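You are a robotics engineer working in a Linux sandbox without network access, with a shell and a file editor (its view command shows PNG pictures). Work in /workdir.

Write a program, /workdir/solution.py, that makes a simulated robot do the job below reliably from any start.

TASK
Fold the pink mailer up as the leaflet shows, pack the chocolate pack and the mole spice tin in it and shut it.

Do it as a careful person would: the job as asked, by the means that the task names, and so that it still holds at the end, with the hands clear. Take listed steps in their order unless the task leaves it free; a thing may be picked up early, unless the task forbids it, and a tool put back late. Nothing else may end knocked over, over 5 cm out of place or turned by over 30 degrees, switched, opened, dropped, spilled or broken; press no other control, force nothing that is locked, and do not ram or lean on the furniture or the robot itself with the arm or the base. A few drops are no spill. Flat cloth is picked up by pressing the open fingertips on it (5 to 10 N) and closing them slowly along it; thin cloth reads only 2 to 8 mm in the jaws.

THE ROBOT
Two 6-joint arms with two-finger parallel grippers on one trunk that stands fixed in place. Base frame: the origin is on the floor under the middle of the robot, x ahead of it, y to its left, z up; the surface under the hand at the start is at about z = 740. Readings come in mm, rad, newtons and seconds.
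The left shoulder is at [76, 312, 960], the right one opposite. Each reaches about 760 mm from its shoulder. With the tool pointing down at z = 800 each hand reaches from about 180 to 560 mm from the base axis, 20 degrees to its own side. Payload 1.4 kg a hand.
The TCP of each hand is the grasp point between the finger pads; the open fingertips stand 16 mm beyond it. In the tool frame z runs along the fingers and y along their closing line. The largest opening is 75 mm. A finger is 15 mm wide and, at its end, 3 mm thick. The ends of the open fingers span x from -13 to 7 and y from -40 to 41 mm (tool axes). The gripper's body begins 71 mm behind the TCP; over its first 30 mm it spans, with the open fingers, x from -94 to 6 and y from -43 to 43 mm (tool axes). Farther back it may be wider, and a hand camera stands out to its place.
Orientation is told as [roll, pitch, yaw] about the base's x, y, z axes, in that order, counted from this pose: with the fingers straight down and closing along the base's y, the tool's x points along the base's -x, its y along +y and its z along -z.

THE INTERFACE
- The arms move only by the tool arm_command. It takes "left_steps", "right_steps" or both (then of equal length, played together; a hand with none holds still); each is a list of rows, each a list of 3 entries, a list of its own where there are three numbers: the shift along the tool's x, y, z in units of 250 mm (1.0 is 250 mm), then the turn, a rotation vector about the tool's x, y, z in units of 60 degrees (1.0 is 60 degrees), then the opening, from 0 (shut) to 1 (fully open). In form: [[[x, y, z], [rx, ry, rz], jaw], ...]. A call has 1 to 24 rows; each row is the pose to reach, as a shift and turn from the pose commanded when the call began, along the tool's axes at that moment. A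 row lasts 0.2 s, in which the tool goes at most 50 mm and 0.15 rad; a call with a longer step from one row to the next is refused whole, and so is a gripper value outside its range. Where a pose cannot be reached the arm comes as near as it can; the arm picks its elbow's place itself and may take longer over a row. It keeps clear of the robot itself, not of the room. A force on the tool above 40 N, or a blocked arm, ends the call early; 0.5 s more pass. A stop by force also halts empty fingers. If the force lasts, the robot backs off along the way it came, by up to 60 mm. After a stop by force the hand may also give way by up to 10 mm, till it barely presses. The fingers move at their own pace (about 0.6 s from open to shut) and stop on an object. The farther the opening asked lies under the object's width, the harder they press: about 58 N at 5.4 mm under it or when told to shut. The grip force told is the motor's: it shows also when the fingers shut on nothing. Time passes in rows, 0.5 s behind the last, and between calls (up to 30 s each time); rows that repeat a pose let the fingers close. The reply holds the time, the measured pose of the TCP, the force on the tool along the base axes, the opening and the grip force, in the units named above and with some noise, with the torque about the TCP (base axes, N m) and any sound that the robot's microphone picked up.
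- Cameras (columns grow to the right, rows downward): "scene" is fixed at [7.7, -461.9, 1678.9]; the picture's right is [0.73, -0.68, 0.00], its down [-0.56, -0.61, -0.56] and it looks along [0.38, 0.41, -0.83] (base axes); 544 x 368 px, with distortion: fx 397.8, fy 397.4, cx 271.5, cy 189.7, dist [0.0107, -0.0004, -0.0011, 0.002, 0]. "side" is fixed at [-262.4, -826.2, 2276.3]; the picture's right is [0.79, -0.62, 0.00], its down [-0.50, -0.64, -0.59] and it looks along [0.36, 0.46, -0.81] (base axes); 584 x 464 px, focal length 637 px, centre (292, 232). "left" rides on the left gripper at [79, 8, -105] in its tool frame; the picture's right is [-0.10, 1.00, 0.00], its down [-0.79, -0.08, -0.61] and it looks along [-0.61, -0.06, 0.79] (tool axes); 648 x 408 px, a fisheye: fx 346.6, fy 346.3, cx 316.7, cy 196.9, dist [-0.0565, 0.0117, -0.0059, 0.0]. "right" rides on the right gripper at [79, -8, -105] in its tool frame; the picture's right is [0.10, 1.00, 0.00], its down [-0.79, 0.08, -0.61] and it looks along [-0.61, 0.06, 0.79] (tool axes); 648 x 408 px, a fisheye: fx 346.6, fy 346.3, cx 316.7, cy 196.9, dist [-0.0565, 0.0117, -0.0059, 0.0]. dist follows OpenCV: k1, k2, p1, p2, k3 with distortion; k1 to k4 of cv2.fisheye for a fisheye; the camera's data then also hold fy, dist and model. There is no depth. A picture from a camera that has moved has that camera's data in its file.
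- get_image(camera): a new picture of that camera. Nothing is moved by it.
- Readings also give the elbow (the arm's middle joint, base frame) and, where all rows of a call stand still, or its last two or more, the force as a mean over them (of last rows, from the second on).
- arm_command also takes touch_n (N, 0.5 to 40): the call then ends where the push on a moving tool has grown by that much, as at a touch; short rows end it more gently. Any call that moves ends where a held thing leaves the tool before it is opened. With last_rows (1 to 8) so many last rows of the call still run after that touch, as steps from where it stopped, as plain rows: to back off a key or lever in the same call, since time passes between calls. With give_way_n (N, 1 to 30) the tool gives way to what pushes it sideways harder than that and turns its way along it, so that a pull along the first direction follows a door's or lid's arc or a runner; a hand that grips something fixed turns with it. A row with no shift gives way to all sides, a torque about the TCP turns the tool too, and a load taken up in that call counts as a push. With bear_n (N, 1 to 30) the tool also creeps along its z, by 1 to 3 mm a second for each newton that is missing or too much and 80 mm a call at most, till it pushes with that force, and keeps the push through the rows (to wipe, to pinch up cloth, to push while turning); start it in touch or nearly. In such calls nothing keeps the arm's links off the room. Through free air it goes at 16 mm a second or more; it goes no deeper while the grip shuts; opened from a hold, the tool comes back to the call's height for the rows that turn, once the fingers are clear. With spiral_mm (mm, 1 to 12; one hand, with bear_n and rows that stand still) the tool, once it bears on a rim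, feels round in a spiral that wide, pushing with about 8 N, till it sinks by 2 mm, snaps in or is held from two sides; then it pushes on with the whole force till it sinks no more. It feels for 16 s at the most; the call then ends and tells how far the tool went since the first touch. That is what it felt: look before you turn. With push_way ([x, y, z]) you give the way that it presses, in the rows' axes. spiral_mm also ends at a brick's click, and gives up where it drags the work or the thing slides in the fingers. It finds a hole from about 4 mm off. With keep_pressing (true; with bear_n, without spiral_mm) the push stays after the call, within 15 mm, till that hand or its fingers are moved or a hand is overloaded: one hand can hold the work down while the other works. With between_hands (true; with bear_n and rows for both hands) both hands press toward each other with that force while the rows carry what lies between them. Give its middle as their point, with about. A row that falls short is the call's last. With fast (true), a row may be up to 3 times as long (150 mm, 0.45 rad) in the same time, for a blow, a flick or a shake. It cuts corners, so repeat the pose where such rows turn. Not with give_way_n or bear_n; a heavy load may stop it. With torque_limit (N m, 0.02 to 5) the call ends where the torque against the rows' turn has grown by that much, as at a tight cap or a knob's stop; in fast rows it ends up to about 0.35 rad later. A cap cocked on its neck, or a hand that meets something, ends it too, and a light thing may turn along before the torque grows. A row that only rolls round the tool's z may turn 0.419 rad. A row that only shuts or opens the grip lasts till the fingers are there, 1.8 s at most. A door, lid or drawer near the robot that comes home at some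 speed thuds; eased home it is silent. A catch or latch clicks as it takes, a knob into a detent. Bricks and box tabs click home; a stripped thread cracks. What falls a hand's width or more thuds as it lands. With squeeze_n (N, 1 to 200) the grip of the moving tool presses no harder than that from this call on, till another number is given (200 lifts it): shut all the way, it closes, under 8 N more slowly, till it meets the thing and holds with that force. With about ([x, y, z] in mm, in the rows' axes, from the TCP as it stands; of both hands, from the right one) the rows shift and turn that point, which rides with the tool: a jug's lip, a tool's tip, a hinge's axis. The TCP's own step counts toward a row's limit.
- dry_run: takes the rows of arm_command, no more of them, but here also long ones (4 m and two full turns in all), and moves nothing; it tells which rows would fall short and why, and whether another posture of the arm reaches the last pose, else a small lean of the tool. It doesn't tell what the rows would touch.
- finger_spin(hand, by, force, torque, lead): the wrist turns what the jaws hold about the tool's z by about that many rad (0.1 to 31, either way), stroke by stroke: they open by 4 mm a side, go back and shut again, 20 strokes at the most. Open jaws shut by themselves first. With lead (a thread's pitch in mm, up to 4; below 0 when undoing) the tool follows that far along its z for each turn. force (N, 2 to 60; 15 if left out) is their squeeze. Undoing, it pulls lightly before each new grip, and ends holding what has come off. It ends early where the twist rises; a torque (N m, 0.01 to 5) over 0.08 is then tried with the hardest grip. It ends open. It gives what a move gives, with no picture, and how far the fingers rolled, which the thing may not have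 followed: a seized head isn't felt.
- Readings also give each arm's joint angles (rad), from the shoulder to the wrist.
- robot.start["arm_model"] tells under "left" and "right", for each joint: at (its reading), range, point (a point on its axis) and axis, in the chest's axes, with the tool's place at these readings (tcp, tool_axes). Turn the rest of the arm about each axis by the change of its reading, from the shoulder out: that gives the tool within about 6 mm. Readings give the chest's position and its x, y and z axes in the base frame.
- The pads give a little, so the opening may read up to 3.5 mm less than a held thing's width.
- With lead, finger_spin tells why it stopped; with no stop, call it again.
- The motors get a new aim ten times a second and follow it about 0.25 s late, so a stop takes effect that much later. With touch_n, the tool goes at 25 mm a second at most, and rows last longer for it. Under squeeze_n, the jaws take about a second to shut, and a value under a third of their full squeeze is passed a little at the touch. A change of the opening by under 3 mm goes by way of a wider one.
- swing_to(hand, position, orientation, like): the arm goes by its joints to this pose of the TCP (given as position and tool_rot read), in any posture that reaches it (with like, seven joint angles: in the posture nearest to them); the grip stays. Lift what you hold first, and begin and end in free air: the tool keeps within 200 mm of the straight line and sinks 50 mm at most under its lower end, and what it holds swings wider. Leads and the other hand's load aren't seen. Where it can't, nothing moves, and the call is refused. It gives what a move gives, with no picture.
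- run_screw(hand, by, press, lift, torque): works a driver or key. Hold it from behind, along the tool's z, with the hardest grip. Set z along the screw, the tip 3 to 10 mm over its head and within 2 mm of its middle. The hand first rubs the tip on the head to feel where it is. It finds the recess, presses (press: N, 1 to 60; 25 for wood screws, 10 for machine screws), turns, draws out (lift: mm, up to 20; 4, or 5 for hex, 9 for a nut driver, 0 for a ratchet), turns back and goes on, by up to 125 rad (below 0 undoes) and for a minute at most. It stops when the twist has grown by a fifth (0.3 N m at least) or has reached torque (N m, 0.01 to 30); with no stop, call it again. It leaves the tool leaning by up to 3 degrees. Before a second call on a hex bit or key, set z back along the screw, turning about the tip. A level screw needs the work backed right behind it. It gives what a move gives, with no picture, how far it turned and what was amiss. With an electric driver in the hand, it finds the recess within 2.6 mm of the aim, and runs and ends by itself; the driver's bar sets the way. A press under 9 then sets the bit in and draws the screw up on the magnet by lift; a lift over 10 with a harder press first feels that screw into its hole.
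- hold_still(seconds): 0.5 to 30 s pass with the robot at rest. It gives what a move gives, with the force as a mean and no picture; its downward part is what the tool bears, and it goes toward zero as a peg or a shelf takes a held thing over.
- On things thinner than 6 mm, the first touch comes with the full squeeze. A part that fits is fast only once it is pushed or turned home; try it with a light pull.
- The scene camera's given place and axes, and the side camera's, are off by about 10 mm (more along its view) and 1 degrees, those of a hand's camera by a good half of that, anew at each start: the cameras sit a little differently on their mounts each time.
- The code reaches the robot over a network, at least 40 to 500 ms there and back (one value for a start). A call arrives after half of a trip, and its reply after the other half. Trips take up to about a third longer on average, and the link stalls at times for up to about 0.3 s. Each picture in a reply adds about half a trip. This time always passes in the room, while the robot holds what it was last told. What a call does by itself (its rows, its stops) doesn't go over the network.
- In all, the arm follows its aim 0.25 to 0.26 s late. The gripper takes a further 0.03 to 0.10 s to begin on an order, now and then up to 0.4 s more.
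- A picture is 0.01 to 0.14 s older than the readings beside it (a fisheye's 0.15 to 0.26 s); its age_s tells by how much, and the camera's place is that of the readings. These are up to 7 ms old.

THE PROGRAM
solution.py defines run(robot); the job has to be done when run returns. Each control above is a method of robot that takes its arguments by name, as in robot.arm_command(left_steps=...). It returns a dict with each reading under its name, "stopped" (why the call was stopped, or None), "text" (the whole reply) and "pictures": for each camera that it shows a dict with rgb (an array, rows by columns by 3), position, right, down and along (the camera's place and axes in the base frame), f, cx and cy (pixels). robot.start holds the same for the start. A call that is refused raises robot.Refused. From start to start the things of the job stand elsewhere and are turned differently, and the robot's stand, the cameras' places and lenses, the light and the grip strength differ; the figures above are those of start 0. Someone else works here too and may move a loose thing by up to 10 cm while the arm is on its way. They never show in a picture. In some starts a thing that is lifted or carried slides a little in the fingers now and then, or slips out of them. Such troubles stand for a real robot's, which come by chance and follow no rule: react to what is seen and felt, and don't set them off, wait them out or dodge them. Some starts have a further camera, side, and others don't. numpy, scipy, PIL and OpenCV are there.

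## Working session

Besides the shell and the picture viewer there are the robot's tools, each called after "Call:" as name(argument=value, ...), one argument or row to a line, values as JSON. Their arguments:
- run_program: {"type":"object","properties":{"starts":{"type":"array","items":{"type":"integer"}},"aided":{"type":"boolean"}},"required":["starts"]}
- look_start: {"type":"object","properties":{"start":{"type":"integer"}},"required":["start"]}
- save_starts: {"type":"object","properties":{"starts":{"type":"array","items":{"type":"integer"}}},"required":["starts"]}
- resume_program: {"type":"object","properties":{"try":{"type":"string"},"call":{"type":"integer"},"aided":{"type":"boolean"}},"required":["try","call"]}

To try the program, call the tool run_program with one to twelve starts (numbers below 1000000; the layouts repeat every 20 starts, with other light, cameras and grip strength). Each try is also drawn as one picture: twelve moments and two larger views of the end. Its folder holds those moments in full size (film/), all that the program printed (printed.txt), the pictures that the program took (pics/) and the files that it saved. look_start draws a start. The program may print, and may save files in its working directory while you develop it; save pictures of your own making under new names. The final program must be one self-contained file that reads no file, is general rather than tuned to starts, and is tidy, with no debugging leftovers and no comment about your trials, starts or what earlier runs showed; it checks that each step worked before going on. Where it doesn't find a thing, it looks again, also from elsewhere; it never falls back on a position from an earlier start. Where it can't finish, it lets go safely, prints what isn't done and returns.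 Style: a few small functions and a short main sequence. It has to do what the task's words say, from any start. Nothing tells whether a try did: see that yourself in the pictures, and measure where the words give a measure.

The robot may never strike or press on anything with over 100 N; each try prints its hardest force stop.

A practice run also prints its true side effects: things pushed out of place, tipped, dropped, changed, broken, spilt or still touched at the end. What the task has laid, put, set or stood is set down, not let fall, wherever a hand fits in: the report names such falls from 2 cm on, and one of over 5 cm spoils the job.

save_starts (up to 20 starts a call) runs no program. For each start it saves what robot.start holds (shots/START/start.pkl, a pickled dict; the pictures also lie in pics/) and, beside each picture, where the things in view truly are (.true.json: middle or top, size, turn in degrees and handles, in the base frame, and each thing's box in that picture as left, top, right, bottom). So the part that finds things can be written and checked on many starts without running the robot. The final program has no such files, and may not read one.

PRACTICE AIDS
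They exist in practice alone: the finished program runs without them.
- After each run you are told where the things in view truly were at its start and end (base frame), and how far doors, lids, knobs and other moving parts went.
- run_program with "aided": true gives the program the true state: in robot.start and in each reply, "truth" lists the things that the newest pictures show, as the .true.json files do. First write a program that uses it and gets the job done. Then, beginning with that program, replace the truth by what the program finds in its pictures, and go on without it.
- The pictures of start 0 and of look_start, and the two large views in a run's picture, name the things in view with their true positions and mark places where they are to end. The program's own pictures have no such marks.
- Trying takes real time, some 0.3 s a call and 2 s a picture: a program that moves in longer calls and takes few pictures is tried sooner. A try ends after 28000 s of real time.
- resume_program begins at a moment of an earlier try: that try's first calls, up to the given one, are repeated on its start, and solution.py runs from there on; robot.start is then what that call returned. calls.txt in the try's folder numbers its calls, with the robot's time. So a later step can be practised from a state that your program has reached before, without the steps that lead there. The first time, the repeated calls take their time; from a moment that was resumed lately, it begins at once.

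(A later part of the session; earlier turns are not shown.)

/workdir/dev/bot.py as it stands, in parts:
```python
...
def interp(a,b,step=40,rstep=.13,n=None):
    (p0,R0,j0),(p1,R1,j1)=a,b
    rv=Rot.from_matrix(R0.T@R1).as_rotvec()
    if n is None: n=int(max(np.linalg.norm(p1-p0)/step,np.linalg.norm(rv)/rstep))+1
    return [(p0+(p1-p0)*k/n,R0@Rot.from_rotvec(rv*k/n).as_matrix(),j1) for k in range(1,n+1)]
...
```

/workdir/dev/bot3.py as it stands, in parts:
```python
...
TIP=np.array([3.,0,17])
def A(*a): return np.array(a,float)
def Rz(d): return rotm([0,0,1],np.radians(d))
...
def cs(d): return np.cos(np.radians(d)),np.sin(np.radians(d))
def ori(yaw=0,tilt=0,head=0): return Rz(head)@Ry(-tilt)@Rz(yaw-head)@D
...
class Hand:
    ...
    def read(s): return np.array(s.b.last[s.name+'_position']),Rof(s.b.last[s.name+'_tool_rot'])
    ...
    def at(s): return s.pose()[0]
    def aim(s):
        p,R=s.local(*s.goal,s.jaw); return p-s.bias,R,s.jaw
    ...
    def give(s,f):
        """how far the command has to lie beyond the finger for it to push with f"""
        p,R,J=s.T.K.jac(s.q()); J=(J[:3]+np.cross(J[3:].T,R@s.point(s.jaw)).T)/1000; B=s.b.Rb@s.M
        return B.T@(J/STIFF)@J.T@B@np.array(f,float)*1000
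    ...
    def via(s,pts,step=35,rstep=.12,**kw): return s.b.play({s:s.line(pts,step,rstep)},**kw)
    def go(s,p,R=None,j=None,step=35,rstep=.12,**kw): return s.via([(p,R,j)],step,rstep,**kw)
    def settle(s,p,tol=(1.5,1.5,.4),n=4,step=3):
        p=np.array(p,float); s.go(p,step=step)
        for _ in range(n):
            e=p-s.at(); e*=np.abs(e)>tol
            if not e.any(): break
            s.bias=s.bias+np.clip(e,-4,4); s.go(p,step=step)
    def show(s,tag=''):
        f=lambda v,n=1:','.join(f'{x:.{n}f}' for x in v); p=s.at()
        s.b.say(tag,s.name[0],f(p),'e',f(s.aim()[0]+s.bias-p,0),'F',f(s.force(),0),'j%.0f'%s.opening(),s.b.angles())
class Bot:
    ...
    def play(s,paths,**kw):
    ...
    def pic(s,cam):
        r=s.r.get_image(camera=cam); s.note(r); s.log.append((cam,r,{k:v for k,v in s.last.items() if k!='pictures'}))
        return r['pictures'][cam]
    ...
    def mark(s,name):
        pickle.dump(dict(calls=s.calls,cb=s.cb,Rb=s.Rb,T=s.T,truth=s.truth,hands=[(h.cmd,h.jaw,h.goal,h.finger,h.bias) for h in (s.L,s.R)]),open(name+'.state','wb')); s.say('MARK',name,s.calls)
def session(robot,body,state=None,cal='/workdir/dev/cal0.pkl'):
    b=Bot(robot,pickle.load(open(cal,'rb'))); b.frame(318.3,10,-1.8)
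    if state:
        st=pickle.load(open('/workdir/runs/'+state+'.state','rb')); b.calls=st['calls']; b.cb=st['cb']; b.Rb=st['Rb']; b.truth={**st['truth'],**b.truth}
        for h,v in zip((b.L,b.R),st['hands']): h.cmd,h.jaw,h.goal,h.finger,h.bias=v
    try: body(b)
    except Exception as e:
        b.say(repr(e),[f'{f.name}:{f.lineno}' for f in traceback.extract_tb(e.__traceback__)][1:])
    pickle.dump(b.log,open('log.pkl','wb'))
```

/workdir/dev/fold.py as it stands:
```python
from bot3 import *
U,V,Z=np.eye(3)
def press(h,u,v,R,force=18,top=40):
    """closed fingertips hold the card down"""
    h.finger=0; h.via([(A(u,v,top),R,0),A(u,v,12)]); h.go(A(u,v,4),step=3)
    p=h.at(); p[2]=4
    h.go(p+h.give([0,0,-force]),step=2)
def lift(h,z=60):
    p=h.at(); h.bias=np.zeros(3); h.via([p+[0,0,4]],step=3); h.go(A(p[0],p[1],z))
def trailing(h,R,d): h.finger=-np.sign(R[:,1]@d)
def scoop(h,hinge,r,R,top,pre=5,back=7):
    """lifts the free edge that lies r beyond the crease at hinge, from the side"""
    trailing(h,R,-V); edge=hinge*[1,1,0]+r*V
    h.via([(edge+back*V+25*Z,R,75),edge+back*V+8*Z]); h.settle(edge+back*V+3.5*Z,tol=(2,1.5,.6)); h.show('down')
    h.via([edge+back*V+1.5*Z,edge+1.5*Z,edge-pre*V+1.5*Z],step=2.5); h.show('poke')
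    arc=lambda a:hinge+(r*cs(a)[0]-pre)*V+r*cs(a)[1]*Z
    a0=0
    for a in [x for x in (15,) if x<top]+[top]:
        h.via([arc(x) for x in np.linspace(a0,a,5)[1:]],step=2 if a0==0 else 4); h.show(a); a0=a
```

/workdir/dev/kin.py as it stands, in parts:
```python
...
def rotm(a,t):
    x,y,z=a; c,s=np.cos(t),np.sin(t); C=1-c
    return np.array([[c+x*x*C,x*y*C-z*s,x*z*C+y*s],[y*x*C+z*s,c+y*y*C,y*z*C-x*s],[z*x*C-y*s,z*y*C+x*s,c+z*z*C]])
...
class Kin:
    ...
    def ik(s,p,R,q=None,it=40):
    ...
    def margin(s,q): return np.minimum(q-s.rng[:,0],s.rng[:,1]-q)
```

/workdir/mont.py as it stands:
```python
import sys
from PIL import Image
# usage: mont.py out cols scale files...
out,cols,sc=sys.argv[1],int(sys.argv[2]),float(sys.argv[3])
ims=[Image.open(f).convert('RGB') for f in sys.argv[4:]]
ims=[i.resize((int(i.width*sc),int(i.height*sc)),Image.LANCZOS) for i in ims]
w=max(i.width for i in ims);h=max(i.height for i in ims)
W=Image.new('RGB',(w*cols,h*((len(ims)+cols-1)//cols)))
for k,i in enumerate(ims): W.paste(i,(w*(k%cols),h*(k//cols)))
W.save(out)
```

Call:
resume_program(
  try="runs/017_start0",
  call=4,
  aided=true,
)

```text
start 0: the program ran to its end; ended at 57 s after 26 calls; force stops 0; side effects: gift box is still touched; gift box left back ear is still touched; picture: runs/023_start0/film.png
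truly, at the start (base frame, mm): pink mailer middle [318.0, 10.0, 741.0], turned -92.0 degrees; chocolate pack middle [591.0, 195.0, 750.0], turned -7.0 degrees; pink mailer inside top [322.0, 10.0, 743.0], turned -92.0 degrees; mole spice tin middle [509.0, -191.0, 750.0], turned -144.0 degrees; masa trough middle [531.0, -632.0, 752.0], turned -82.0 degrees; pink mailer left inner wall middle [323.0, 199.0, 741.0], turned to -0.0 degrees (shut 90.0, open 0.0); pink mailer right inner wall middle [313.0, -179.0, 741.0], turned to -0.0 degrees (shut 90.0, open 0.0); crank grip middle [705.0, -535.0, 767.0], turned -90.0 degrees; pink mailer left wall top middle [323.0, 165.0, 741.0], turned to -0.0 degrees (shut 90.0, open 0.0); pink mailer right wall top middle [314.0, -145.0, 741.0], turned to -0.0 degrees (shut 90.0, open 0.0); pink mailer left outer wall middle [322.0, 130.0, 741.0], turned to -0.0 degrees (shut 90.0, open 0.0)
truly, at the end (base frame, mm): pink mailer middle [338.0, 1.0, 741.0], turned -92.0 degrees; chocolate pack middle [591.0, 195.0, 750.0], turned -7.0 degrees; pink mailer inside top [342.0, 0.0, 743.0], turned -92.0 degrees; mole spice tin middle [509.0, -191.0, 750.0], turned -144.0 degrees; pink mailer left back ear middle [416.0, 103.0, 764.0], turned to 27.7 degrees (shut 90.0, open 0.0); pink mailer left lid wing middle [495.0, 95.0, 790.0], turned to 0.0 degrees (shut 90.0, open 0.0); pink mailer back wall middle [418.0, -2.0, 755.0], turned to 25.7 degrees (shut 90.0, open 0.0); pink mailer front wall middle [255.0, 3.0, 742.0], turned to 0.0 degrees (shut 90.0, open 0.0); pink mailer lid middle [491.0, -5.0, 790.0], turned to -0.1 degrees (shut 90.0, open 0.0); pink mailer right outer wall middle [334.0, -119.0, 741.0], turned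 to 0.0 degrees (shut 90.0, open 0.0); pink mailer left outer wall middle [342.0, 120.0, 742.0], turned to 0.0 degrees (shut 90.0, open 0.0); pink mailer right back ear middle [413.0, -110.0, 755.0], turned to 0.0 degrees (shut 90.0, open 0.0); pink mailer left wall top middle [343.0, 155.0, 742.0], turned to 0.2 degrees (shut 90.0, open 0.0); pink mailer right front ear middle [253.0, -104.0, 742.0], turned to 0.0 degrees (shut 90.0, open 0.0); pink mailer right wall top middle [333.0, -154.0, 742.0], turned to 0.0 degrees (shut 90.0, open 0.0); pink mailer left front ear middle [260.0, 111.0, 742.0], turned to 0.0 degrees (shut 90.0, open 0.0)
truly, parts that move: pink mailer left inner wall turns from 90 (shut) to 0 (open) degrees: -0 at the start, -0 to -0 on the way, -0 at the end; pink mailer right inner wall turns from 90 (shut) to 0 (open) degrees: -0 at the start, -0 to -0 on the way, -0 at the end; pink mailer left wall top turns from 90 (shut) to 0 (open) degrees: -0 at the start, -0 to 0.2 on the way, 0.2 at the end; pink mailer right wall top turns from 90 (shut) to 0 (open) degrees: -0 at the start, -0 to 0.1 on the way, 0 at the end; pink mailer left outer wall turns from 90 (shut) to 0 (open) degrees: -0 at the start, -0 to -0 on the way, 0 at the end; pink mailer right outer wall turns from 90 (shut) to 0 (open) degrees: -0 at the start, -0 to -0 on the way, 0 at the end; pink mailer right back ear turns from 90 (shut) to 0 (open) degrees: 0 at the start, 0 to 0 on the way, 0 at the end; pink mailer left back ear turns from 90 (shut) to 0 (open) degrees: 0 at the start, 0 to 32.4 on the way, 27.7 at the end
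```

```bash
cd /workdir; d=$(ls -d runs/* | tail -1); cat $d/out.txt; ls $d/pics
```

```text
hold r -3.9,6.6,0.1 e 0,24,-24 F 0,2,20 j0 box=0,0,1/-2/t0
down l 80.4,137.9,3.7 e 2,1,-0 F -3,-1,2 j75 
poke l 81.9,129.1,2.5 e 0,-2,-1 F 2,4,2 j75 
15 l 82.0,128.6,9.6 e 0,-3,4 F 2,4,-2 j75 LBE=8
42 l 81.9,120.6,28.5 e 0,-6,4 F 2,5,-0 j75 LBE=32
off l 84.0,146.2,19.1 e 1,-0,1 F -5,-2,1 j75 LBE=11
MARK ear 14
low l 91.7,139.4,3.1 e 0,-1,0 F 1,0,2 j75 
120 l 90.6,121.2,2.6 e 1,-1,1 F 2,2,-1 j75 
105 l 92.0,106.1,2.7 e 0,-1,0 F 2,2,-0 j75 LBE=14
95 l 91.3,95.6,2.7 e 1,-1,0 F 0,1,-2 j75 LBE=18
7 l 91.4,93.8,4.3 e 1,-1,3 F 2,2,-3 j75 LBE=21
11 l 91.7,93.7,6.6 e 0,-1,4 F 3,2,-4 j75 BW=2 LBE=24
15 l 91.4,94.3,9.0 e 1,-1,6 F 4,1,-6 j75 BW=4
in l 91.3,82.6,3.5 e -1,-8,10 F 2,4,-3 j75 LBE=25
30 l 91.0,81.2,5.8 e -2,-9,14 F 4,6,-7 j75 BW=6 LBE=27
45 l 90.0,81.5,11.6 e -7,-10,18 F 6,4,-10 j75 BW=14 LBE=28
60 l 86.5,82.2,18.2 e -11,-10,18 F 6,2,-10 j75 BW=26 box=-1,1,1/-2/t0
027_left.json
027_left.png
033_left.json
033_left.png
038_left.json
038_left.png
039_scene.json
039_scene.png
```

```bash
cd /workdir; d=$(ls -d runs/* | tail -1); python3 mont.py /tmp/m.png 2 1 $d/pics/*.png
```

```text
(no output)
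```

View /tmp/m.png

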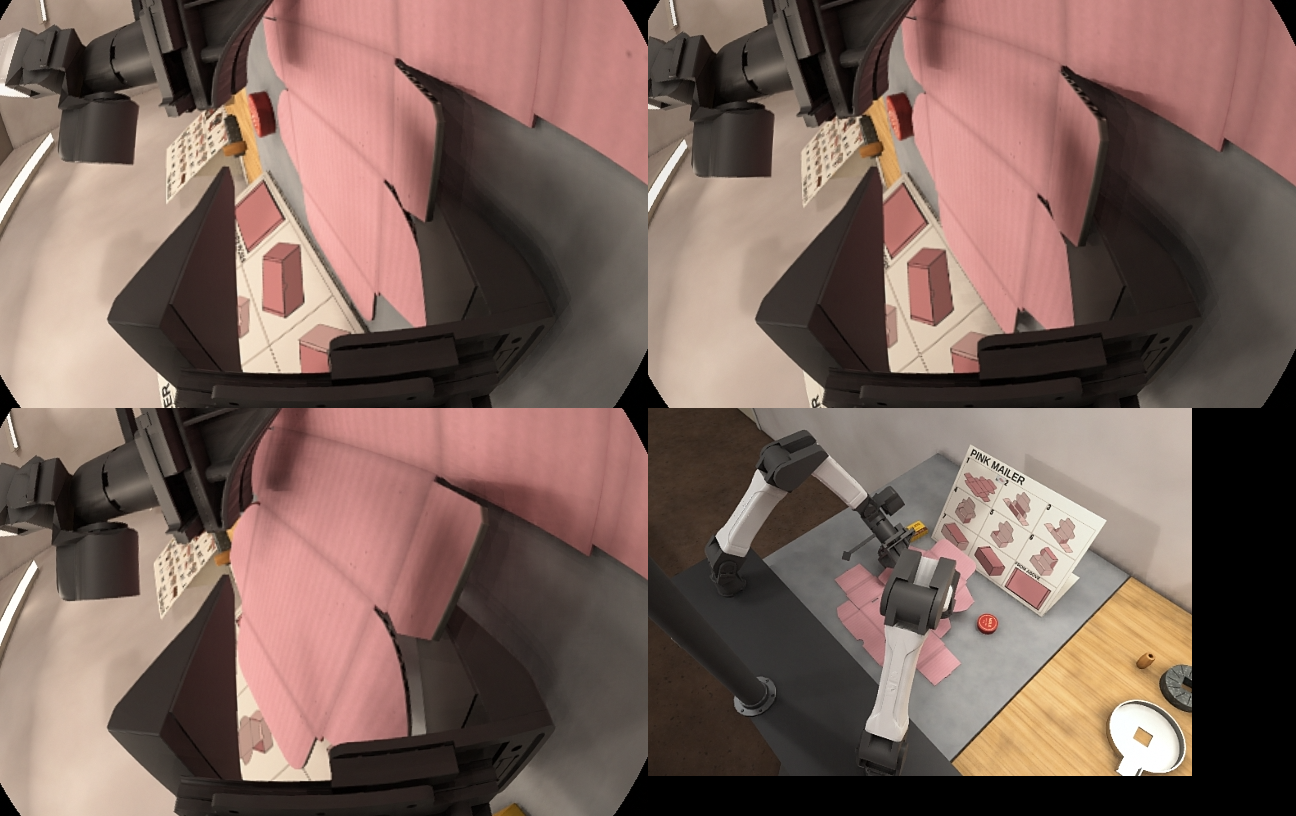

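```bash
cd /workdir; cat >> dev/fold.py <<'E'
def elastic(a): return np.interp(a,[0,25,46,82,129],[0,24,27,40,47])
class Crease:
    """a fold line through at; the panel points along e0 when flat and along e1 at 90 degrees"""
    def __init__(s,at,e0,e1,k): s.at=A(*at); s.e0=e0; s.e1=e1; s.k=k
    def way(s,a): return cs(a)[0]*s.e0+cs(a)[1]*s.e1
    def point(s,a,r,off=0): return s.at+r*s.way(a)-off*s.way(a+90)
    def polar(s,p,off=0):
        x,y=(p-s.at)@s.e0,(p-s.at)@s.e1; r=np.hypot(x,y)
        return (np.degrees(np.arctan2(y,x)+np.arcsin(off/r))+60)%360-60,r
def swing(h,c,r,off,rest,a0,a1,R1=None,step=8,extra=0*U,drag=1.5):
    R0=h.aim()[1]; rv=Rot.from_matrix(R0.T@(R0 if R1 is None else R1)).as_rotvec()
    G=np.array([h.give(e) for e in np.eye(3)]).T; pts=[]
    for t in np.linspace(0,1,int(abs(a1-a0)/step)+2)[1:]:
        a=a0+(a1-a0)*t; f=c.k*np.clip(a-rest,0,elastic(a))/r+drag
        pts.append((c.point(a,r,off)+G@(f*c.way(a+90)+extra),R0@Rot.from_rotvec(rv*t).as_matrix()))
    h.via(pts); h.show('a=%.0f r=%.0f'%c.polar(h.at(),off))
E
cat > solution.py <<'E'
import sys; sys.path.insert(0,'/workdir/dev')
from fold import *
def body(b):
    L,R=b.L,b.R
    Rs=ori(0,68,-90)
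    L.via([(A(94,142,8),Rs,75)],step=6); L.settle(A(94,138,3.5),tol=(2,2,.5)); L.go(A(94,87,3.2),step=6); L.show('in')
    c=Crease((51.5,87,1.5),U,Z,9)
    swing(L,c,44,-1,0,0,20,step=3); swing(L,c,44,-1,0,20,45,step=4); swing(L,c,44,-1,0,45,60,step=4)
    L.via([c.point(25,44),c.point(15,44)+5*V],step=8); L.go(A(95,160,25),step=20); L.show('out')
    L.go(A(135,170,28),None,0); L.finger=0
    lift(R,30); press(R,0,125,ori(0,30,-90),26); R.show('hold'); b.mark('back1')
    L.go(A(135,55,22),ori(0,72,-90),step=20); L.show('under')
    c=Crease((51.5,55,1.5),U,Z,9)
    for a0,a1 in ((18,50),(50,80),(80,110),(110,125),(125,137)): swing(L,c,88,7,25,a0,a1)
    b.pic('scene')
    L.via([c.point(a,88,7) for a in (125,110,95,80,72)],step=15); L.show('off'); b.pic('left')
def run(robot): session(robot,body,'023_start0/ear')
E
```

```text
(no output)
```

Call:
resume_program(
  try="runs/023_start0",
  call=14,
  aided=true,
)

```text
start 0: the program ran to its end; ended at 83 s after 25 calls; force stops 0; side effects: gift box right side is still touched; picture: runs/024_start0/film.png
truly, at the start (base frame, mm): pink mailer middle [318.0, 10.0, 741.0], turned -92.0 degrees; chocolate pack middle [591.0, 195.0, 750.0], turned -7.0 degrees; pink mailer inside top [322.0, 10.0, 743.0], turned -92.0 degrees; mole spice tin middle [509.0, -191.0, 750.0], turned -144.0 degrees; masa trough middle [531.0, -632.0, 752.0], turned -82.0 degrees; pink mailer left inner wall middle [323.0, 199.0, 741.0], turned to -0.0 degrees (shut 90.0, open 0.0); pink mailer right inner wall middle [313.0, -179.0, 741.0], turned to -0.0 degrees (shut 90.0, open 0.0); crank grip middle [705.0, -535.0, 767.0], turned -90.0 degrees; pink mailer left wall top middle [323.0, 165.0,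 741.0], turned to -0.0 degrees (shut 90.0, open 0.0); pink mailer right wall top middle [314.0, -145.0, 741.0], turned to -0.0 degrees (shut 90.0, open 0.0); pink mailer left outer wall middle [322.0, 130.0, 741.0], turned to -0.0 degrees (shut 90.0, open 0.0)
truly, at the end (base frame, mm): pink mailer middle [334.0, 1.0, 741.0], turned -90.0 degrees; chocolate pack middle [606.0, 140.0, 750.0], turned 64.0 degrees; pink mailer inside top [338.0, 1.0, 743.0], turned -90.0 degrees; mole spice tin middle [509.0, -191.0, 750.0], turned -144.0 degrees; pink mailer right outer wall middle [335.0, -119.0, 741.0], turned to -0.0 degrees (shut 90.0, open 0.0); pink mailer right wall top middle [335.0, -154.0, 741.0], turned to 0.5 degrees (shut 90.0, open 0.0); pink mailer right inner wall middle [335.0, -188.0, 742.0], turned to -0.0 degrees (shut 90.0, open 0.0); pink mailer left back ear middle [413.0, 100.0, 763.0], turned to 50.3 degrees (shut 90.0, open 0.0); pink mailer right back ear middle [416.0, -106.0, 746.0], turned to 0.0 degrees (shut 90.0, open 0.0); pink mailer right front ear middle [253.0, -107.0, 742.0], turned to 0.0 degrees (shut 90.0, open 0.0); pink mailer left lid wing middle [497.0, 101.0, 756.0], turned to -1.4 degrees (shut 90.0, open 0.0); pink mailer back wall middle [417.0, 1.0, 746.0], turned to 8.4 degrees (shut 90.0, open 0.0); pink mailer lid middle [498.0, 1.0, 757.0], turned to -1.1 degrees (shut 90.0, open 0.0); pink mailer left outer wall middle [334.0, 121.0, 742.0], turned to 0.0 degrees (shut 90.0, open 0.0); pink mailer left wall top middle [334.0, 156.0, 742.0], turned to 0.2 degrees (shut 90.0, open 0.0); pink mailer front wall middle [252.0, 0.0, 742.0], turned to 0.0 degrees (shut 90.0, open 0.0)
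truly, parts that move: pink mailer left inner wall turns from 90 (shut) to 0 (open) degrees: -0 at the start, -0 to -0 on the way, -0 at the end; pink mailer right inner wall turns from 90 (shut) to 0 (open) degrees: -0 at the start, -0 to -0 on the way, -0 at the end; pink mailer left wall top turns from 90 (shut) to 0 (open) degrees: -0 at the start, -0 to 0.2 on the way, 0.2 at the end; pink mailer right wall top turns from 90 (shut) to 0 (open) degrees: -0 at the start, -0 to 0.5 on the way, 0.5 at the end; pink mailer left outer wall turns from 90 (shut) to 0 (open) degrees: -0 at the start, -0 to -0 on the way, 0 at the end; pink mailer right outer wall turns from 90 (shut) to 0 (open) degrees: -0 at the start, -0 to -0 on the way, -0 at the end; pink mailer right back ear turns from 90 (shut) to 0 (open) degrees: 0 at the start, 0 to 0 on the way, 0 at the end; pink mailer left back ear turns from 90 (shut) to 0 (open) degrees: 0 at the start, 0 to 80.1 on the way, 50.3 at the end
```

```bash
cd /workdir; d=$(ls -d runs/* | tail -1); cat $d/out.txt; python3 mont.py /tmp/m.png 2 1 $d/pics/*.png
```

```text
in l 93.4,89.1,2.7 e 1,-2,2 F 4,3,-2 j75 LBE=22 box=0,0,1/-2/t0
a=17 r=43 l 92.0,88.3,14.5 e -4,-6,15 F 5,1,-9 j75 BW=14 LBE=27
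a=40 r=41 l 82.3,89.0,28.3 e -11,-9,16 F 6,3,-8 j75 BW=36 LBE=32 box=-1,1,1/-2/t0
a=54 r=38 l 72.5,90.1,32.6 e -16,-10,17 F 9,5,-6 j75 BW=38 LBE=62 box=-4,1,1/0/t0
out l 95.5,159.1,26.2 e -1,1,0 F -4,-3,2 j75 BW=9 LBE=50
hold r -1.2,127.5,1.3 e -0,21,-19 F -0,1,19 j0 box=-5,1,1/0/t0
MARK back1 30
under l 133.4,54.0,22.5 e 2,1,1 F 2,1,-2 j0 BW=8 LLW=-2 lid=-1
a=55 r=89 l 107.9,52.2,70.5 e 1,0,2 F 4,1,-3 j0 
a=86 r=92 l 64.3,52.5,92.6 e 2,-0,-1 F 4,1,-2 j0 LLW=-1
a=115 r=91 l 19.3,52.4,86.2 e 2,1,-0 F 2,1,-3 j0 
a=130 r=90 l -0.6,53.5,75.4 e 1,1,-1 F 1,1,-2 j0 
a=140 r=90 l -12.8,54.1,64.0 e 0,1,-2 F 1,2,2 j0 
off l 84.3,55.0,84.2 e 1,-0,0 F -5,-1,2 j0 
```

```bash
cd /workdir; cat > solution.py <<'E'
import sys; sys.path.insert(0,'/workdir/dev')
from fold import *
def body(b):
    L,R=b.L,b.R
    Rs=ori(0,68,-90)
    L.via([(A(96,142,8),Rs,75)],step=6); L.settle(A(96,138,3.5),tol=(2,2,.5)); L.go(A(96,95,3.2),step=8); L.go(A(96,72,3.2),step=4); L.show('in')
    c=Crease((51.5,75,1.5),U,Z,9)
    swing(L,c,45,2,0,5,25,step=4); swing(L,c,45,2,0,25,45,step=4); swing(L,c,45,2,0,45,60,step=4); b.pic('left')
    L.via([c.point(35,45,2),c.point(20,45,2)+5*V],step=8); L.via([A(96,150,30),A(110,160,45)],step=20); L.show('out')
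    L.go(A(135,160,40),ori(0,68,-90),0); L.finger=0
    lift(R,30); press(R,0,125,ori(0,30,-90),26); R.show('hold'); b.mark('back1')
    L.via([A(135,150,32),A(135,62,26)],step=20); L.show('under'); b.pic('left')
    c=Crease((51.5,62,1.5),U,Z,9)
    for a0,a1 in ((22,50),(50,80),(80,110),(110,125),(125,135)): swing(L,c,88,7,29,a0,a1)
    b.pic('scene')
    L.via([c.point(a,88,7) for a in (125,110,95,80,72)],step=15); L.show('off'); b.pic('left')
def run(robot): session(robot,body,'023_start0/ear')
E
```

```text
(no output)
```

Call:
resume_program(
  try="runs/023_start0",
  call=14,
  aided=true,
)

```text
start 0: the program ran to its end; ended at 85 s after 28 calls; force stops 0; side effects: gift box right side is still touched; picture: runs/025_start0/film.png
truly, at the start (base frame, mm): pink mailer middle [318.0, 10.0, 741.0], turned -92.0 degrees; chocolate pack middle [591.0, 195.0, 750.0], turned -7.0 degrees; pink mailer inside top [322.0, 10.0, 743.0], turned -92.0 degrees; mole spice tin middle [509.0, -191.0, 750.0], turned -144.0 degrees; masa trough middle [531.0, -632.0, 752.0], turned -82.0 degrees; pink mailer left inner wall middle [323.0, 199.0, 741.0], turned to -0.0 degrees (shut 90.0, open 0.0); pink mailer right inner wall middle [313.0, -179.0, 741.0], turned to -0.0 degrees (shut 90.0, open 0.0); crank grip middle [705.0, -535.0, 767.0], turned -90.0 degrees; pink mailer left wall top middle [323.0, 165.0, 741.0], turned to -0.0 degrees (shut 90.0, open 0.0); pink mailer right wall top middle [314.0, -145.0, 741.0], turned to -0.0 degrees (shut 90.0, open 0.0); pink mailer left outer wall middle [322.0, 130.0, 741.0], turned to -0.0 degrees (shut 90.0, open 0.0)
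truly, at the end (base frame, mm): pink mailer middle [334.0, 0.0, 741.0], turned -90.0 degrees; chocolate pack middle [591.0, 195.0, 750.0], turned -7.0 degrees; pink mailer inside top [338.0, 0.0, 743.0], turned -90.0 degrees; mole spice tin middle [509.0, -191.0, 750.0], turned -144.0 degrees; pink mailer right outer wall middle [334.0, -120.0, 741.0], turned to -0.0 degrees (shut 90.0, open 0.0); pink mailer right wall top middle [334.0, -155.0, 741.0], turned to 0.5 degrees (shut 90.0, open 0.0); pink mailer right inner wall middle [334.0, -189.0, 742.0], turned to -0.0 degrees (shut 90.0, open 0.0); pink mailer right back ear middle [415.0, -108.0, 748.0], turned to 0.0 degrees (shut 90.0, open 0.0); pink mailer left back ear middle [415.0, 107.0, 752.0], turned to 12.9 degrees (shut 90.0, open 0.0); pink mailer right front ear middle [252.0, -107.0, 742.0], turned to 0.1 degrees (shut 90.0, open 0.0); pink mailer left lid wing middle [497.0, 99.0, 763.0], turned to -1.5 degrees (shut 90.0, open 0.0); pink mailer back wall middle [417.0, 0.0, 748.0], turned to 11.6 degrees (shut 90.0, open 0.0); pink mailer lid middle [497.0, -1.0, 763.0], turned to -1.0 degrees (shut 90.0, open 0.0); pink mailer left outer wall middle [335.0, 120.0, 742.0], turned to 0.0 degrees (shut 90.0, open 0.0); pink mailer left wall top middle [335.0, 155.0, 742.0], turned to 0.2 degrees (shut 90.0, open 0.0); pink mailer front wall middle [252.0, 1.0, 742.0], turned to 0.1 degrees (shut 90.0, open 0.0)
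truly, parts that move: pink mailer left inner wall turns from 90 (shut) to 0 (open) degrees: -0 at the start, -0 to -0 on the way, -0 at the end; pink mailer right inner wall turns from 90 (shut) to 0 (open) degrees: -0 at the start, -0 to -0 on the way, -0 at the end; pink mailer left wall top turns from 90 (shut) to 0 (open) degrees: -0 at the start, -0 to 0.2 on the way, 0.2 at the end; pink mailer right wall top turns from 90 (shut) to 0 (open) degrees: -0 at the start, -0 to 0.5 on the way, 0.5 at the end; pink mailer left outer wall turns from 90 (shut) to 0 (open) degrees: -0 at the start, -0 to -0 on the way, 0 at the end; pink mailer left back ear turns from 90 (shut) to 0 (open) degrees: 10.7 at the start, 10.7 to 26.7 on the way, 12.9 at the end; pink mailer back wall turns from 90 (shut) to 0 (open) degrees: 0 at the start, 0 to 37.8 on the way, 11.6 at the end; pink mailer front wall turns from 90 (shut) to 0 (open) degrees: 0 at the start, 0 to 0.1 on the way, 0.1 at the end
```

```bash
cd /workdir; d=$(ls -d runs/* | tail -1); cat $d/out.txt; python3 mont.py /tmp/m.png 2 1 $d/pics/*.png
```

```text
in l 96.7,77.3,2.7 e -1,-5,2 F 3,9,1 j75 BW=6 LBE=23 lid=-1 box=0,0,1/-2/t0
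a=20 r=45 l 94.5,77.7,14.7 e -8,-8,17 F 6,3,-8 j75 BW=20 LBE=27
a=37 r=44 l 87.6,77.5,26.0 e -14,-9,17 F 7,3,-8 j75 BW=37 LBE=25 box=-1,-0,1/-2/t0
a=46 r=37 l 78.7,80.7,26.8 e -19,-13,22 F 8,5,-10 j75 BW=38 LBE=26 box=-5,-0,2/0/t0
out l 109.8,159.3,46.1 e 0,1,-0 F -4,-2,2 j75 BW=16 LBE=13 box=-5,-0,1/0/t0
hold r -0.7,128.6,1.1 e -0,20,-19 F -0,-1,17 j0 BW=15
MARK back1 32
under l 133.6,61.0,27.3 e 1,1,-0 F 5,1,-3 j0 BW=12 LLW=-2
a=56 r=89 l 107.2,59.1,71.4 e 2,0,-0 F 4,1,-2 j0 
a=86 r=91 l 64.3,57.5,91.5 e 2,1,-0 F 4,1,-3 j0 
a=116 r=91 l 18.1,59.4,85.9 e 3,1,-1 F 3,1,-2 j0 
a=129 r=90 l 1.0,61.2,75.4 e -1,1,-2 F 1,1,1 j0 
a=139 r=89 l -10.8,61.8,65.2 e -0,1,-2 F -0,0,1 j0 
off l 84.0,61.4,83.6 e 1,1,1 F -4,-1,2 j0 
```

View /tmp/m.png

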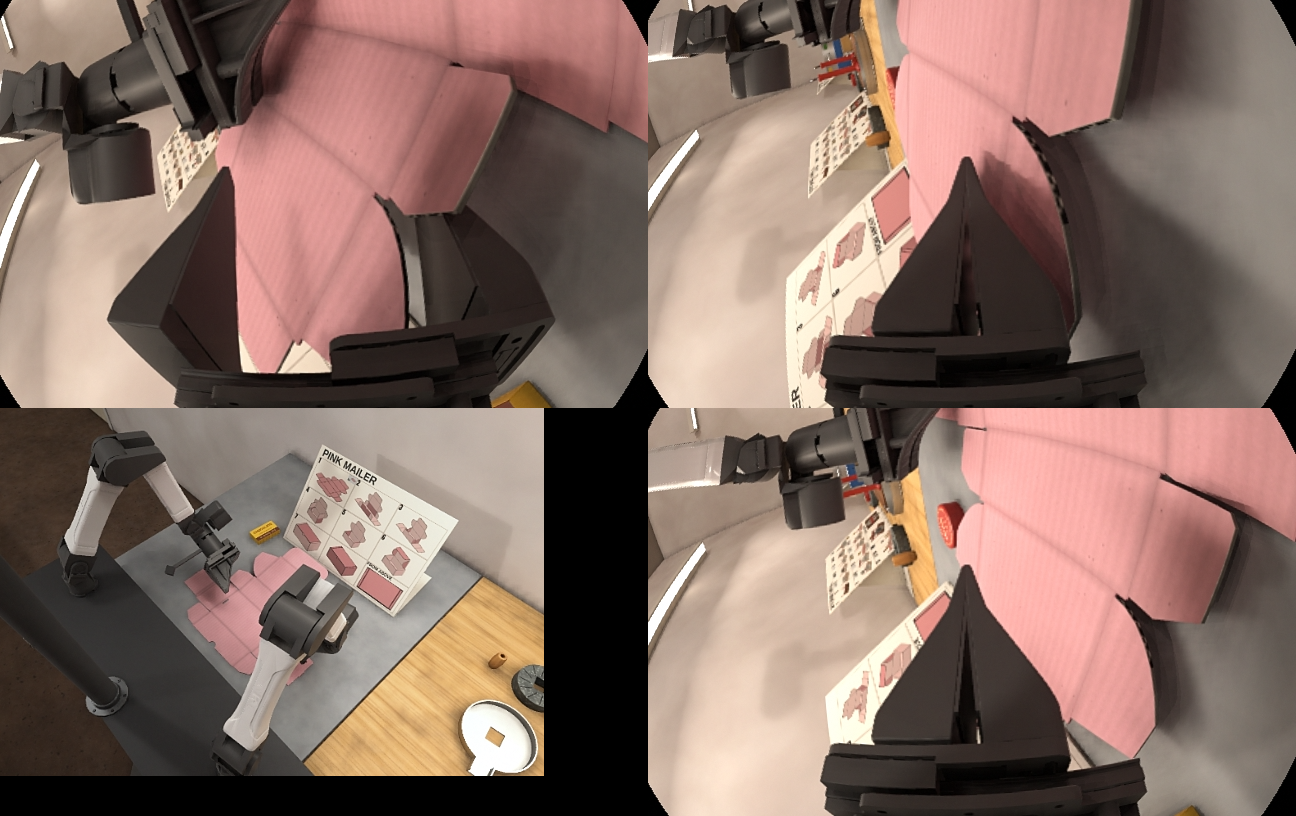

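```bash
cd /workdir
python3 - <<'E'
s=open('/workdir/dev/fold.py').read()
s=s[:s.index('def swing')]
s=s.replace("    h.go(p+h.give([0,0,-force]),step=2)\n","    h.go(p+h.give([0,0,-force]),step=2); h.b.anchor=(h,p,force)\n")
s+='''def swing(h,c,r,off,rest,a0,a1,R1=None,step=8,extra=0*U,drag=1.5,share=.8):
    R0=h.aim()[1]; rv=Rot.from_matrix(R0.T@(R0 if R1 is None else R1)).as_rotvec()
    G=h.give(np.eye(3)); pts=[]; hp=[]; o,p0,N=h.b.anchor; Go=o.give(np.eye(3)); _,Ro,jo=o.aim()
    for t in np.linspace(0,1,int(abs(a1-a0)/step)+2)[1:]:
        a=a0+(a1-a0)*t; f=c.k*np.clip(a-rest,0,elastic(a))/r*c.way(a+90)+extra
        pts.append((c.point(a,r,off)+G@(f+drag*np.sign(a1-a0)*c.way(a+90)),R0@Rot.from_rotvec(rv*t).as_matrix(),h.jaw))
        hp.append((p0+Go@(-N*Z-share*f*[1,-1,0]),Ro,jo))
    h.b.play({h:pts,o:hp}); h.show('a=%.0f r=%.0f'%c.polar(h.at(),off))
'''
open('/workdir/dev/fold.py','w').write(s)
s=open('/workdir/dev/bot3.py').read()
s=s.replace("T=s.T,truth=s.truth,","T=s.T,truth=s.truth,anchor=(s.anchor[0].name,*s.anchor[1:]) if hasattr(s,'anchor') else None,")
s=s.replace("        for h,v in zip((b.L,b.R),st['hands'])","        if st.get('anchor'): b.anchor=(b.L if st['anchor'][0]=='left' else b.R,*st['anchor'][1:])\n        for h,v in zip((b.L,b.R),st['hands'])")
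open('/workdir/dev/bot3.py','w').write(s)
E
cat > solution.py <<'E'
import sys; sys.path.insert(0,'/workdir/dev')
from fold import *
def body(b):
    L,R=b.L,b.R
    lift(R,15); press(R,0,-10,ori(0,35,-90),32,top=15); R.show('hold')
    Rs=ori(0,66,-90); L.go(A(96,150,20)); L.finger=0; p=L.aim()[0]; L.go(A(96,150,25),None,0)
    L.via([(A(96,142,9),Rs,0)],step=6); L.settle(A(96,139,4.5),tol=(2,2,.5)); L.show('low'); L.go(A(96,95,4),step=8); L.show('in'); L.go(A(96,72,4),step=4); L.show('in')
    c=Crease((51.5,75,1.5),U,Z,12.5)
    swing(L,c,45,6,0,10,30,step=4); swing(L,c,45,6,0,30,45,step=4); swing(L,c,45,6,0,45,60,step=4); R.show(); b.pic('left')
    swing(L,c,45,6,29,60,20)
    L.via([A(96,150,30),A(110,160,40)],step=20); L.show('out')
    lift(R,30); press(R,0,125,ori(0,30,-90),30); R.show('hold'); b.mark('back1')
    L.via([A(135,150,28),A(135,62,22)],step=20); L.show('under'); b.pic('left')
    c=Crease((51.5,62,1.5),U,Z,12.5)
    for a0,a1 in ((22,50),(50,80),(80,110),(110,125),(125,135)): swing(L,c,88,7,29,a0,a1)
    b.pic('scene')
    swing(L,c,88,7,90,135,72,step=12); L.show('off'); b.pic('left')
def run(robot): session(robot,body,'023_start0/ear')
E
```

```text
(no output)
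```

Call:
resume_program(
  try="runs/023_start0",
  call=14,
  aided=true,
)

```text
start 0: the program ran to its end; ended at 100 s after 33 calls; force stops 0; side effects: gift box right side is still touched; picture: runs/026_start0/film.png
truly, at the start (base frame, mm): pink mailer middle [318.0, 10.0, 741.0], turned -92.0 degrees; chocolate pack middle [591.0, 195.0, 750.0], turned -7.0 degrees; pink mailer inside top [322.0, 10.0, 743.0], turned -92.0 degrees; mole spice tin middle [509.0, -191.0, 750.0], turned -144.0 degrees; masa trough middle [531.0, -632.0, 752.0], turned -82.0 degrees; pink mailer left inner wall middle [323.0, 199.0, 741.0], turned to -0.0 degrees (shut 90.0, open 0.0); pink mailer right inner wall middle [313.0, -179.0, 741.0], turned to -0.0 degrees (shut 90.0, open 0.0); crank grip middle [705.0, -535.0, 767.0], turned -90.0 degrees; pink mailer left wall top middle [323.0, 165.0, 741.0], turned to -0.0 degrees (shut 90.0, open 0.0); pink mailer right wall top middle [314.0, -145.0, 741.0], turned to -0.0 degrees (shut 90.0, open 0.0); pink mailer left outer wall middle [322.0, 130.0, 741.0], turned to -0.0 degrees (shut 90.0, open 0.0)
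truly, at the end (base frame, mm): pink mailer middle [335.0, 3.0, 742.0], turned -91.0 degrees; chocolate pack middle [591.0, 195.0, 750.0], turned -7.0 degrees; pink mailer inside top [339.0, 3.0, 743.0], turned -91.0 degrees; mole spice tin middle [509.0, -191.0, 750.0], turned -144.0 degrees; pink mailer right wall top middle [333.0, -151.0, 741.0], turned to 1.0 degrees (shut 90.0, open 0.0); pink mailer right outer wall middle [333.0, -117.0, 741.0], turned to -0.1 degrees (shut 90.0, open 0.0); pink mailer right inner wall middle [333.0, -185.0, 742.0], turned to -0.0 degrees (shut 90.0, open 0.0); pink mailer right back ear middle [415.0, -105.0, 742.0], turned to 0.0 degrees (shut 90.0, open 0.0); pink mailer left back ear middle [417.0, 108.0, 752.0], turned to 25.3 degrees (shut 90.0, open 0.0); pink mailer right front ear middle [252.0, -103.0, 742.0], turned to 0.1 degrees (shut 90.0, open 0.0); pink mailer left lid wing middle [500.0, 102.0, 744.0], turned to -1.3 degrees (shut 90.0, open 0.0); pink mailer back wall middle [418.0, 2.0, 743.0], turned to 1.9 degrees (shut 90.0, open 0.0); pink mailer lid middle [499.0, 2.0, 744.0], turned to -1.1 degrees (shut 90.0, open 0.0); pink mailer left outer wall middle [336.0, 123.0, 742.0], turned to 0.0 degrees (shut 90.0, open 0.0); pink mailer left wall top middle [337.0, 158.0, 742.0], turned to 0.2 degrees (shut 90.0, open 0.0); pink mailer right lid wing middle [498.0, -99.0, 744.0], turned to -0.0 degrees (shut 90.0, open 0.0)
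truly, parts that move: pink mailer left inner wall turns from 90 (shut) to 0 (open) degrees: -0 at the start, -0 to -0 on the way, -0 at the end; pink mailer right inner wall turns from 90 (shut) to 0 (open) degrees: -0 at the start, -0 to -0 on the way, -0 at the end; pink mailer left wall top turns from 90 (shut) to 0 (open) degrees: -0 at the start, -0 to 0.2 on the way, 0.2 at the end; pink mailer right wall top turns from 90 (shut) to 0 (open) degrees: -0 at the start, -0 to 1 on the way, 1 at the end; pink mailer left outer wall turns from 90 (shut) to 0 (open) degrees: -0 at the start, -0 to -0 on the way, 0 at the end; pink mailer left back ear turns from 90 (shut) to 0 (open) degrees: 10.7 at the start, 10.7 to 50 on the way, 25.3 at the end; pink mailer back wall turns from 90 (shut) to 0 (open) degrees: 0 at the start, 0 to 15.6 on the way, 1.9 at the end; pink mailer front wall turns from 90 (shut) to 0 (open) degrees: 0 at the start, 0 to 0 on the way, 0 at the end
```

```bash
cd /workdir; d=$(ls -d runs/* | tail -1); cat $d/out.txt; python3 mont.py /tmp/m.png 2 .8 $d/pics/*.png
```

```text
hold r -2.2,-5.1,-2.1 e -1,31,-36 F -0,1,22 j0 LBE=11 box=-1,1,1/-2/t0
low l 95.1,139.4,4.0 e 1,-0,0 F -4,-1,2 j0 
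in l 96.3,96.0,3.6 e -0,-1,0 F 3,3,-0 j0 LBE=33
in l 97.8,79.5,1.6 e -2,-7,2 F 2,13,3 j0 BW=4 LBE=41 box=-1,-0,1/-3/t0
a=21 r=46 l 96.3,80.0,12.0 e -9,-11,22 F 7,8,-7 j0 BW=15 LBE=45
a=23 r=44 l 94.0,81.7,13.0 e -17,-14,29 F 10,6,-13 j0 BW=16 LBE=47 box=-1,1,1/-2/t0
a=25 r=39 l 88.8,84.4,12.3 e -26,-18,35 F 12,6,-14 j0 BW=14 LBE=50 box=-3,2,1/-1/t0
 r -4.1,-7.0,-3.6 e 23,27,-45 F -8,9,32 j0 
a=9 r=42 l 93.4,83.4,1.7 e 3,-7,7 F -8,9,4 j0 BW=6 LBE=42 LLW=-1
out l 108.9,158.9,39.8 e 1,1,0 F -4,-2,2 j0 BW=2 LBE=25 LLW=-2
hold r -1.4,128.1,1.0 e 0,24,-23 F -0,-1,20 j0 LLW=-1 box=-4,3,1/-1/t0
MARK back1 37
under l 133.8,61.5,22.6 e 1,0,-1 F 5,0,-3 j0 lid=-1 RWT=1
a=56 r=88 l 106.0,57.9,70.2 e 2,1,1 F 5,2,-3 j0 box=-4,3,2/-1/t0
a=87 r=90 l 63.2,57.3,91.2 e 1,1,-0 F 4,1,-3 j0 
a=118 r=89 l 16.8,59.6,83.1 e 1,1,-0 F 3,2,-2 j0 
a=132 r=89 l -3.2,61.5,71.6 e 1,0,-1 F 2,1,-2 j0 
a=142 r=89 l -13.8,62.0,61.8 e 1,1,-2 F -2,0,3 j0 
a=69 r=88 l 88.7,62.1,81.1 e -1,1,1 F -3,-2,2 j0 
off l 88.7,62.1,81.1 e -1,1,1 F -3,-2,2 j0 
```

```bash
cd /workdir; cat > dev/clear.py <<'E'
"""rough clearance checker (box frame, left-hand numbers)"""
from bot3 import *
from scipy.spatial import ConvexHull
from matplotlib_free import inside
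E
cat > dev/clear.py <<'E'
"""rough clearance checker (box frame, left-hand numbers)"""
from bot3 import *
from scipy.spatial import ConvexHull
U,V,Z=np.eye(3)
def fill(poly,step=4):
    poly=np.array(poly,float); out=[]
    for a,b in zip(poly,np.roll(poly,-1,0)): out+=list(np.linspace(a,b,int(np.linalg.norm(b-a)/2.5)+2))
    lo,hi=poly.min(0),poly.max(0)
    out+=[(x,y) for x in np.arange(lo[0],hi[0],step) for y in np.arange(lo[1],hi[1],step) if cv2.pointPolygonTest(poly.astype(np.float32),(x,y),False)>0]
    P=np.array(out); return np.r_[np.c_[P,np.zeros(len(P))],np.c_[P,np.full(len(P),3)]]
rect=lambda a,b,c,d:[(a,c),(b,c),(b,d),(a,d)]
ear=[(54.5,85),(112,85),(110,107),(96,132),(56,132)]
PAN={'base':(None,None,None,rect(-51.5,51.5,-88,88)),'FW':('base',(-51.5,0),V,rect(-113.7,-51.5,-85,85)),'BW':('base',(51.5,0),-V,rect(51.5,114.7,-85,85)),
 'lid':('BW',(114.7,0),-V,rect(114.7,214.3,-77,77)),'flap':('lid',(214.3,0),-V,[(214.3,-72.4),(250,-72.4),(271,-52),(271,52),(250,72.4),(214.3,72.4)])}
for n,s in (('L',1),('R',-1)):
    m=lambda P,k=1:[(k*u,s*v) for u,v in P]
    PAN[n+'FE']=('FW',(0,85*s),U*s,m(ear,-1)); PAN[n+'BE']=('BW',(0,85*s),U*s,m(ear))
    PAN[n+'LW']=('lid',(0,76.7*s),U*s,m([(206,77),(188,131),(159,131),(141,118),(129,107),(120,92),(117,77)]))
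    PAN[n+'OW']=('base',(0,88.2*s),U*s,m(rect(-52.8,52.8,88.2,151.3))); PAN[n+'WT']=(n+'OW',(0,151.3*s),U*s,m(rect(-50,50,151.3,158.1)))
    PAN[n+'IW']=(n+'WT',(0,158.1*s),U*s,m([(-48.5,158.1),(48.5,158.1),(45.6,218.5),(-45.6,218.5)]))
PTS={k:fill(v[3]) for k,v in PAN.items()}
def xf(n,ang):
    par,at,ax,_=PAN[n]
    if par is None: return np.eye(3),np.zeros(3)
    R,t=xf(par,ang); r=rotm(ax,np.radians(ang.get(n,0))); o=A(*at,1.5); return R@r,R@(o-r@o)+t
def panels(ang): return {n:PTS[n]@xf(n,ang)[0].T+xf(n,ang)[1] for n in PAN}
def bx(x0,x1,y0,y1,z0,z1): return [(x,y,z) for x in (x0,x1) for y in (y0,y1) for z in (z0,z1)]
def parts(j):
    sec=lambda z,x0,t,s:[(x,s*(j/2+y),z) for x in (x0,7) for y in (0,t)]
    P={}
    for s,n in ((1,'+'),(-1,'-')):
        P['tip'+n]=sec(17,-8,2.5,s)+sec(-13,-22,6.3,s); P['fing'+n]=sec(-13,-22,6.3,s)+sec(-53,-62,23,s)+sec(-69,-66,23,s)
    P['rack']=bx(-66,6,-43,43,-71,-58); P['rail']=bx(-94,6,-43,43,-101,-71); P['motor']=bx(-76,-12,-32,32,-200,-101)
    P['cam']=bx(62,100,-26,26,-125,-90); P['stalk']=bx(0,80,-8,8,-125,-105)
    return {k:np.array(v,float) for k,v in P.items()}
def tool(p,R,j,finger=0): return p-R@(TIP+[0,finger*j/2,0]),R,j
def sd(Vs,X):
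    E=ConvexHull(Vs).equations; return (X@E[:,:3].T+E[:,3]).max(1).min()
def gaps(t,ang,lim=8,skip=(),other=None):
    p,R,j=t; P=panels(ang); out=[]
    if other is not None:
        po,Ro,jo=other
        for k,v in parts(jo).items():
            w=np.random.default_rng(0).dirichlet(np.ones(len(v))*.15,300)@v; P['O'+k]=(np.r_[v,w]@Ro.T+po)*[1,-1,1]
    for k,v in parts(j).items():
        W=v@R.T+p; z=W[:,2].min()
        if z<lim and not k.startswith('tip'): out.append((z,k,'table'))
        for n,X in P.items():
            if n in skip: continue
            d=sd(W,X)
            if d<lim: out.append((d,k,n))
    return ' '.join(f'{k}/{n}:{d:.0f}' for d,k,n in sorted(out))
def body_gap(t,x0=340):
    p,R,j=t; W=np.r_[[(79,0,-105)],[(x,y,z) for x in (-94,6) for y in (-43,43) for z in (-71,-101)],[(-44,0,-190)]]@R.T+p
    return np.maximum(W[:,0]+x0-175,W[:,2]-122).min()
_T=pickle.load(open('/workdir/dev/cal0.pkl','rb'))['left']
from bot import seedq
def reach(t,x0=340):
    p,R,j=t; best=None
    for q0 in ([-.6,1.,1.,.5,0,0],None):
        q,ok=_T.K.ik(p+[x0,0,740],R,_T.K.q0.copy() if q0 is None else None,80)
        if ok: return np.degrees(_T.K.margin(q)).round().astype(int)
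    return 'no'
E
cat > /tmp/a.py <<'E'
import sys; sys.path.insert(0,'/workdir/dev')
from clear import *
from fold import Crease
print(np.degrees(_T.K.rng).T)
c=Crease((51.5,77,1.5),U,Z,1)
for j,f,off in ((75,1,2),(0,0,6)):
  for hd,r in ((-90,45),(-80,42)):
    for a in (8,20,38,60):
        R=Rz(hd+90)@ori(0,68,-90); f_=f and -np.sign(R[:,1]@-V)
        t=tool(c.point(a,r,off),R,j,f_); print(j,hd,a,gaps(t,{'BW':a,'LBE':26},skip=('LBE','BW')),reach(t))
E
python3 /tmp/a.py
```

```text
Traceback (most recent call last):
  File "/tmp/a.py", line 4, in <module>
    print(np.degrees(_T.K.rng).T)
                     ^^
NameError: name '_T' is not defined
```

```bash
cd /workdir; sed -i 's/_T\b/TL/g' dev/clear.py /tmp/a.py; python3 /tmp/a.py
```

```text
[[-148.  -88.    2.  -88.    2. -118.]
 [ 173.  118.  175.   88.  178.  118.]]
75 -90 8 tip+/LLW:4 fing+/LLW:4 tip+/lid:6 [157  62  77  82  22  95]
75 -90 20 fing+/LLW:2 tip+/LLW:3 tip+/lid:6 [157  64  76  81  22  95]
75 -90 38 rack/LLW:3 tip+/LLW:8 fing+/LLW:8 [157  67  74  81  22  95]
75 -90 60 rack/LLW:-5 fing-/LLW:-0 rail/LLW:8 [157  71  70  82  22  94]
75 -80 8  [157  67  62  65  27  76]
75 -80 20 tip+/LLW:7 [157  69  61  66  27  76]
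75 -80 38  [157  71  59  67  27  75]
75 -80 60 fing-/LLW:1 rack/LLW:1 [157  75  56  66  27  75]
0 -90 8 rack/table:-10 rail/table:-5 tip-/LLW:3 fing-/LLW:3 fing+/LLW:3 tip+/LLW:3 tip-/lid:5 tip+/lid:6 fing+/table:7 [155  56  81  82  21 100]
0 -90 20 fing-/LLW:-1 rack/table:-1 tip-/LLW:0 fing+/LLW:3 tip+/LLW:3 rail/table:4 tip-/lid:7 [155  57  80  81  21  99]
0 -90 38 fing-/LLW:-2 rack/LLW:2 tip-/LLW:4 [155  60  77  81  21  99]
0 -90 60 rack/LLW:-0 fing-/LLW:6 [155  64  73  82  21  99]
0 -80 8 rack/table:-10 rail/table:-5 fing+/table:6 [155  60  64  63  26  79]
0 -80 20 rack/table:-2 rail/table:3 tip-/LLW:6 fing-/LLW:8 [155  62  63  64  26  79]
0 -80 38 fing-/LLW:5 tip-/LLW:7 [155  64  61  65  26  79]
0 -80 60 rack/LLW:5 [155  68  58  64  26  78]
```

```bash
cd /workdir
cat > solution.py <<'E'
import sys; sys.path.insert(0,'/workdir/dev')
from fold import *
def body(b):
    L,R=b.L,b.R
    lift(R,15); press(R,0,-10,ori(0,35,-90),30,top=15); R.show('hold')
    Rs=Rz(10)@ori(0,68,-90); d=Rz(10)@-V; p=A(94,72,3.2)
    L.via([(p-70*d+5*Z,Rs,75)],step=6); L.settle(p-67*d+.3*Z,tol=(2,2,.5)); L.show('low'); L.via([p-23*d],step=8); L.go(p,step=4); L.show('in')
    c=Crease((51.5,75,1.5),U,Z,12.5)
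    swing(L,c,42,2,0,5,25,step=4); swing(L,c,42,2,0,25,40,step=4); swing(L,c,42,2,0,40,55,step=4); R.show(); b.pic('left')
    swing(L,c,42,2,25,55,15)
    L.via([L.aim()[0]-75*d+15*Z,A(100,160,40)],step=20); L.show('out')
    L.finger=0; L.go(A(125,160,40),Rz(10)@ori(0,66,-90),0)
    lift(R,30); press(R,0,125,ori(0,30,-90),30); R.show('hold'); b.mark('back1')
    L.via([A(120,150,24),A(137,62,18)],step=20); L.show('under'); b.pic('left')
    c=Crease((51.5,62,1.5),U,Z,12.5)
    for a0,a1 in ((16,50),(50,80),(80,110),(110,125),(125,135)): swing(L,c,88,7,25,a0,a1)
    b.pic('scene')
    swing(L,c,88,7,90,135,72,step=12); L.show('off'); b.pic('left')
def run(robot): session(robot,body,'023_start0/ear')
E
```

```text
(no output)
```

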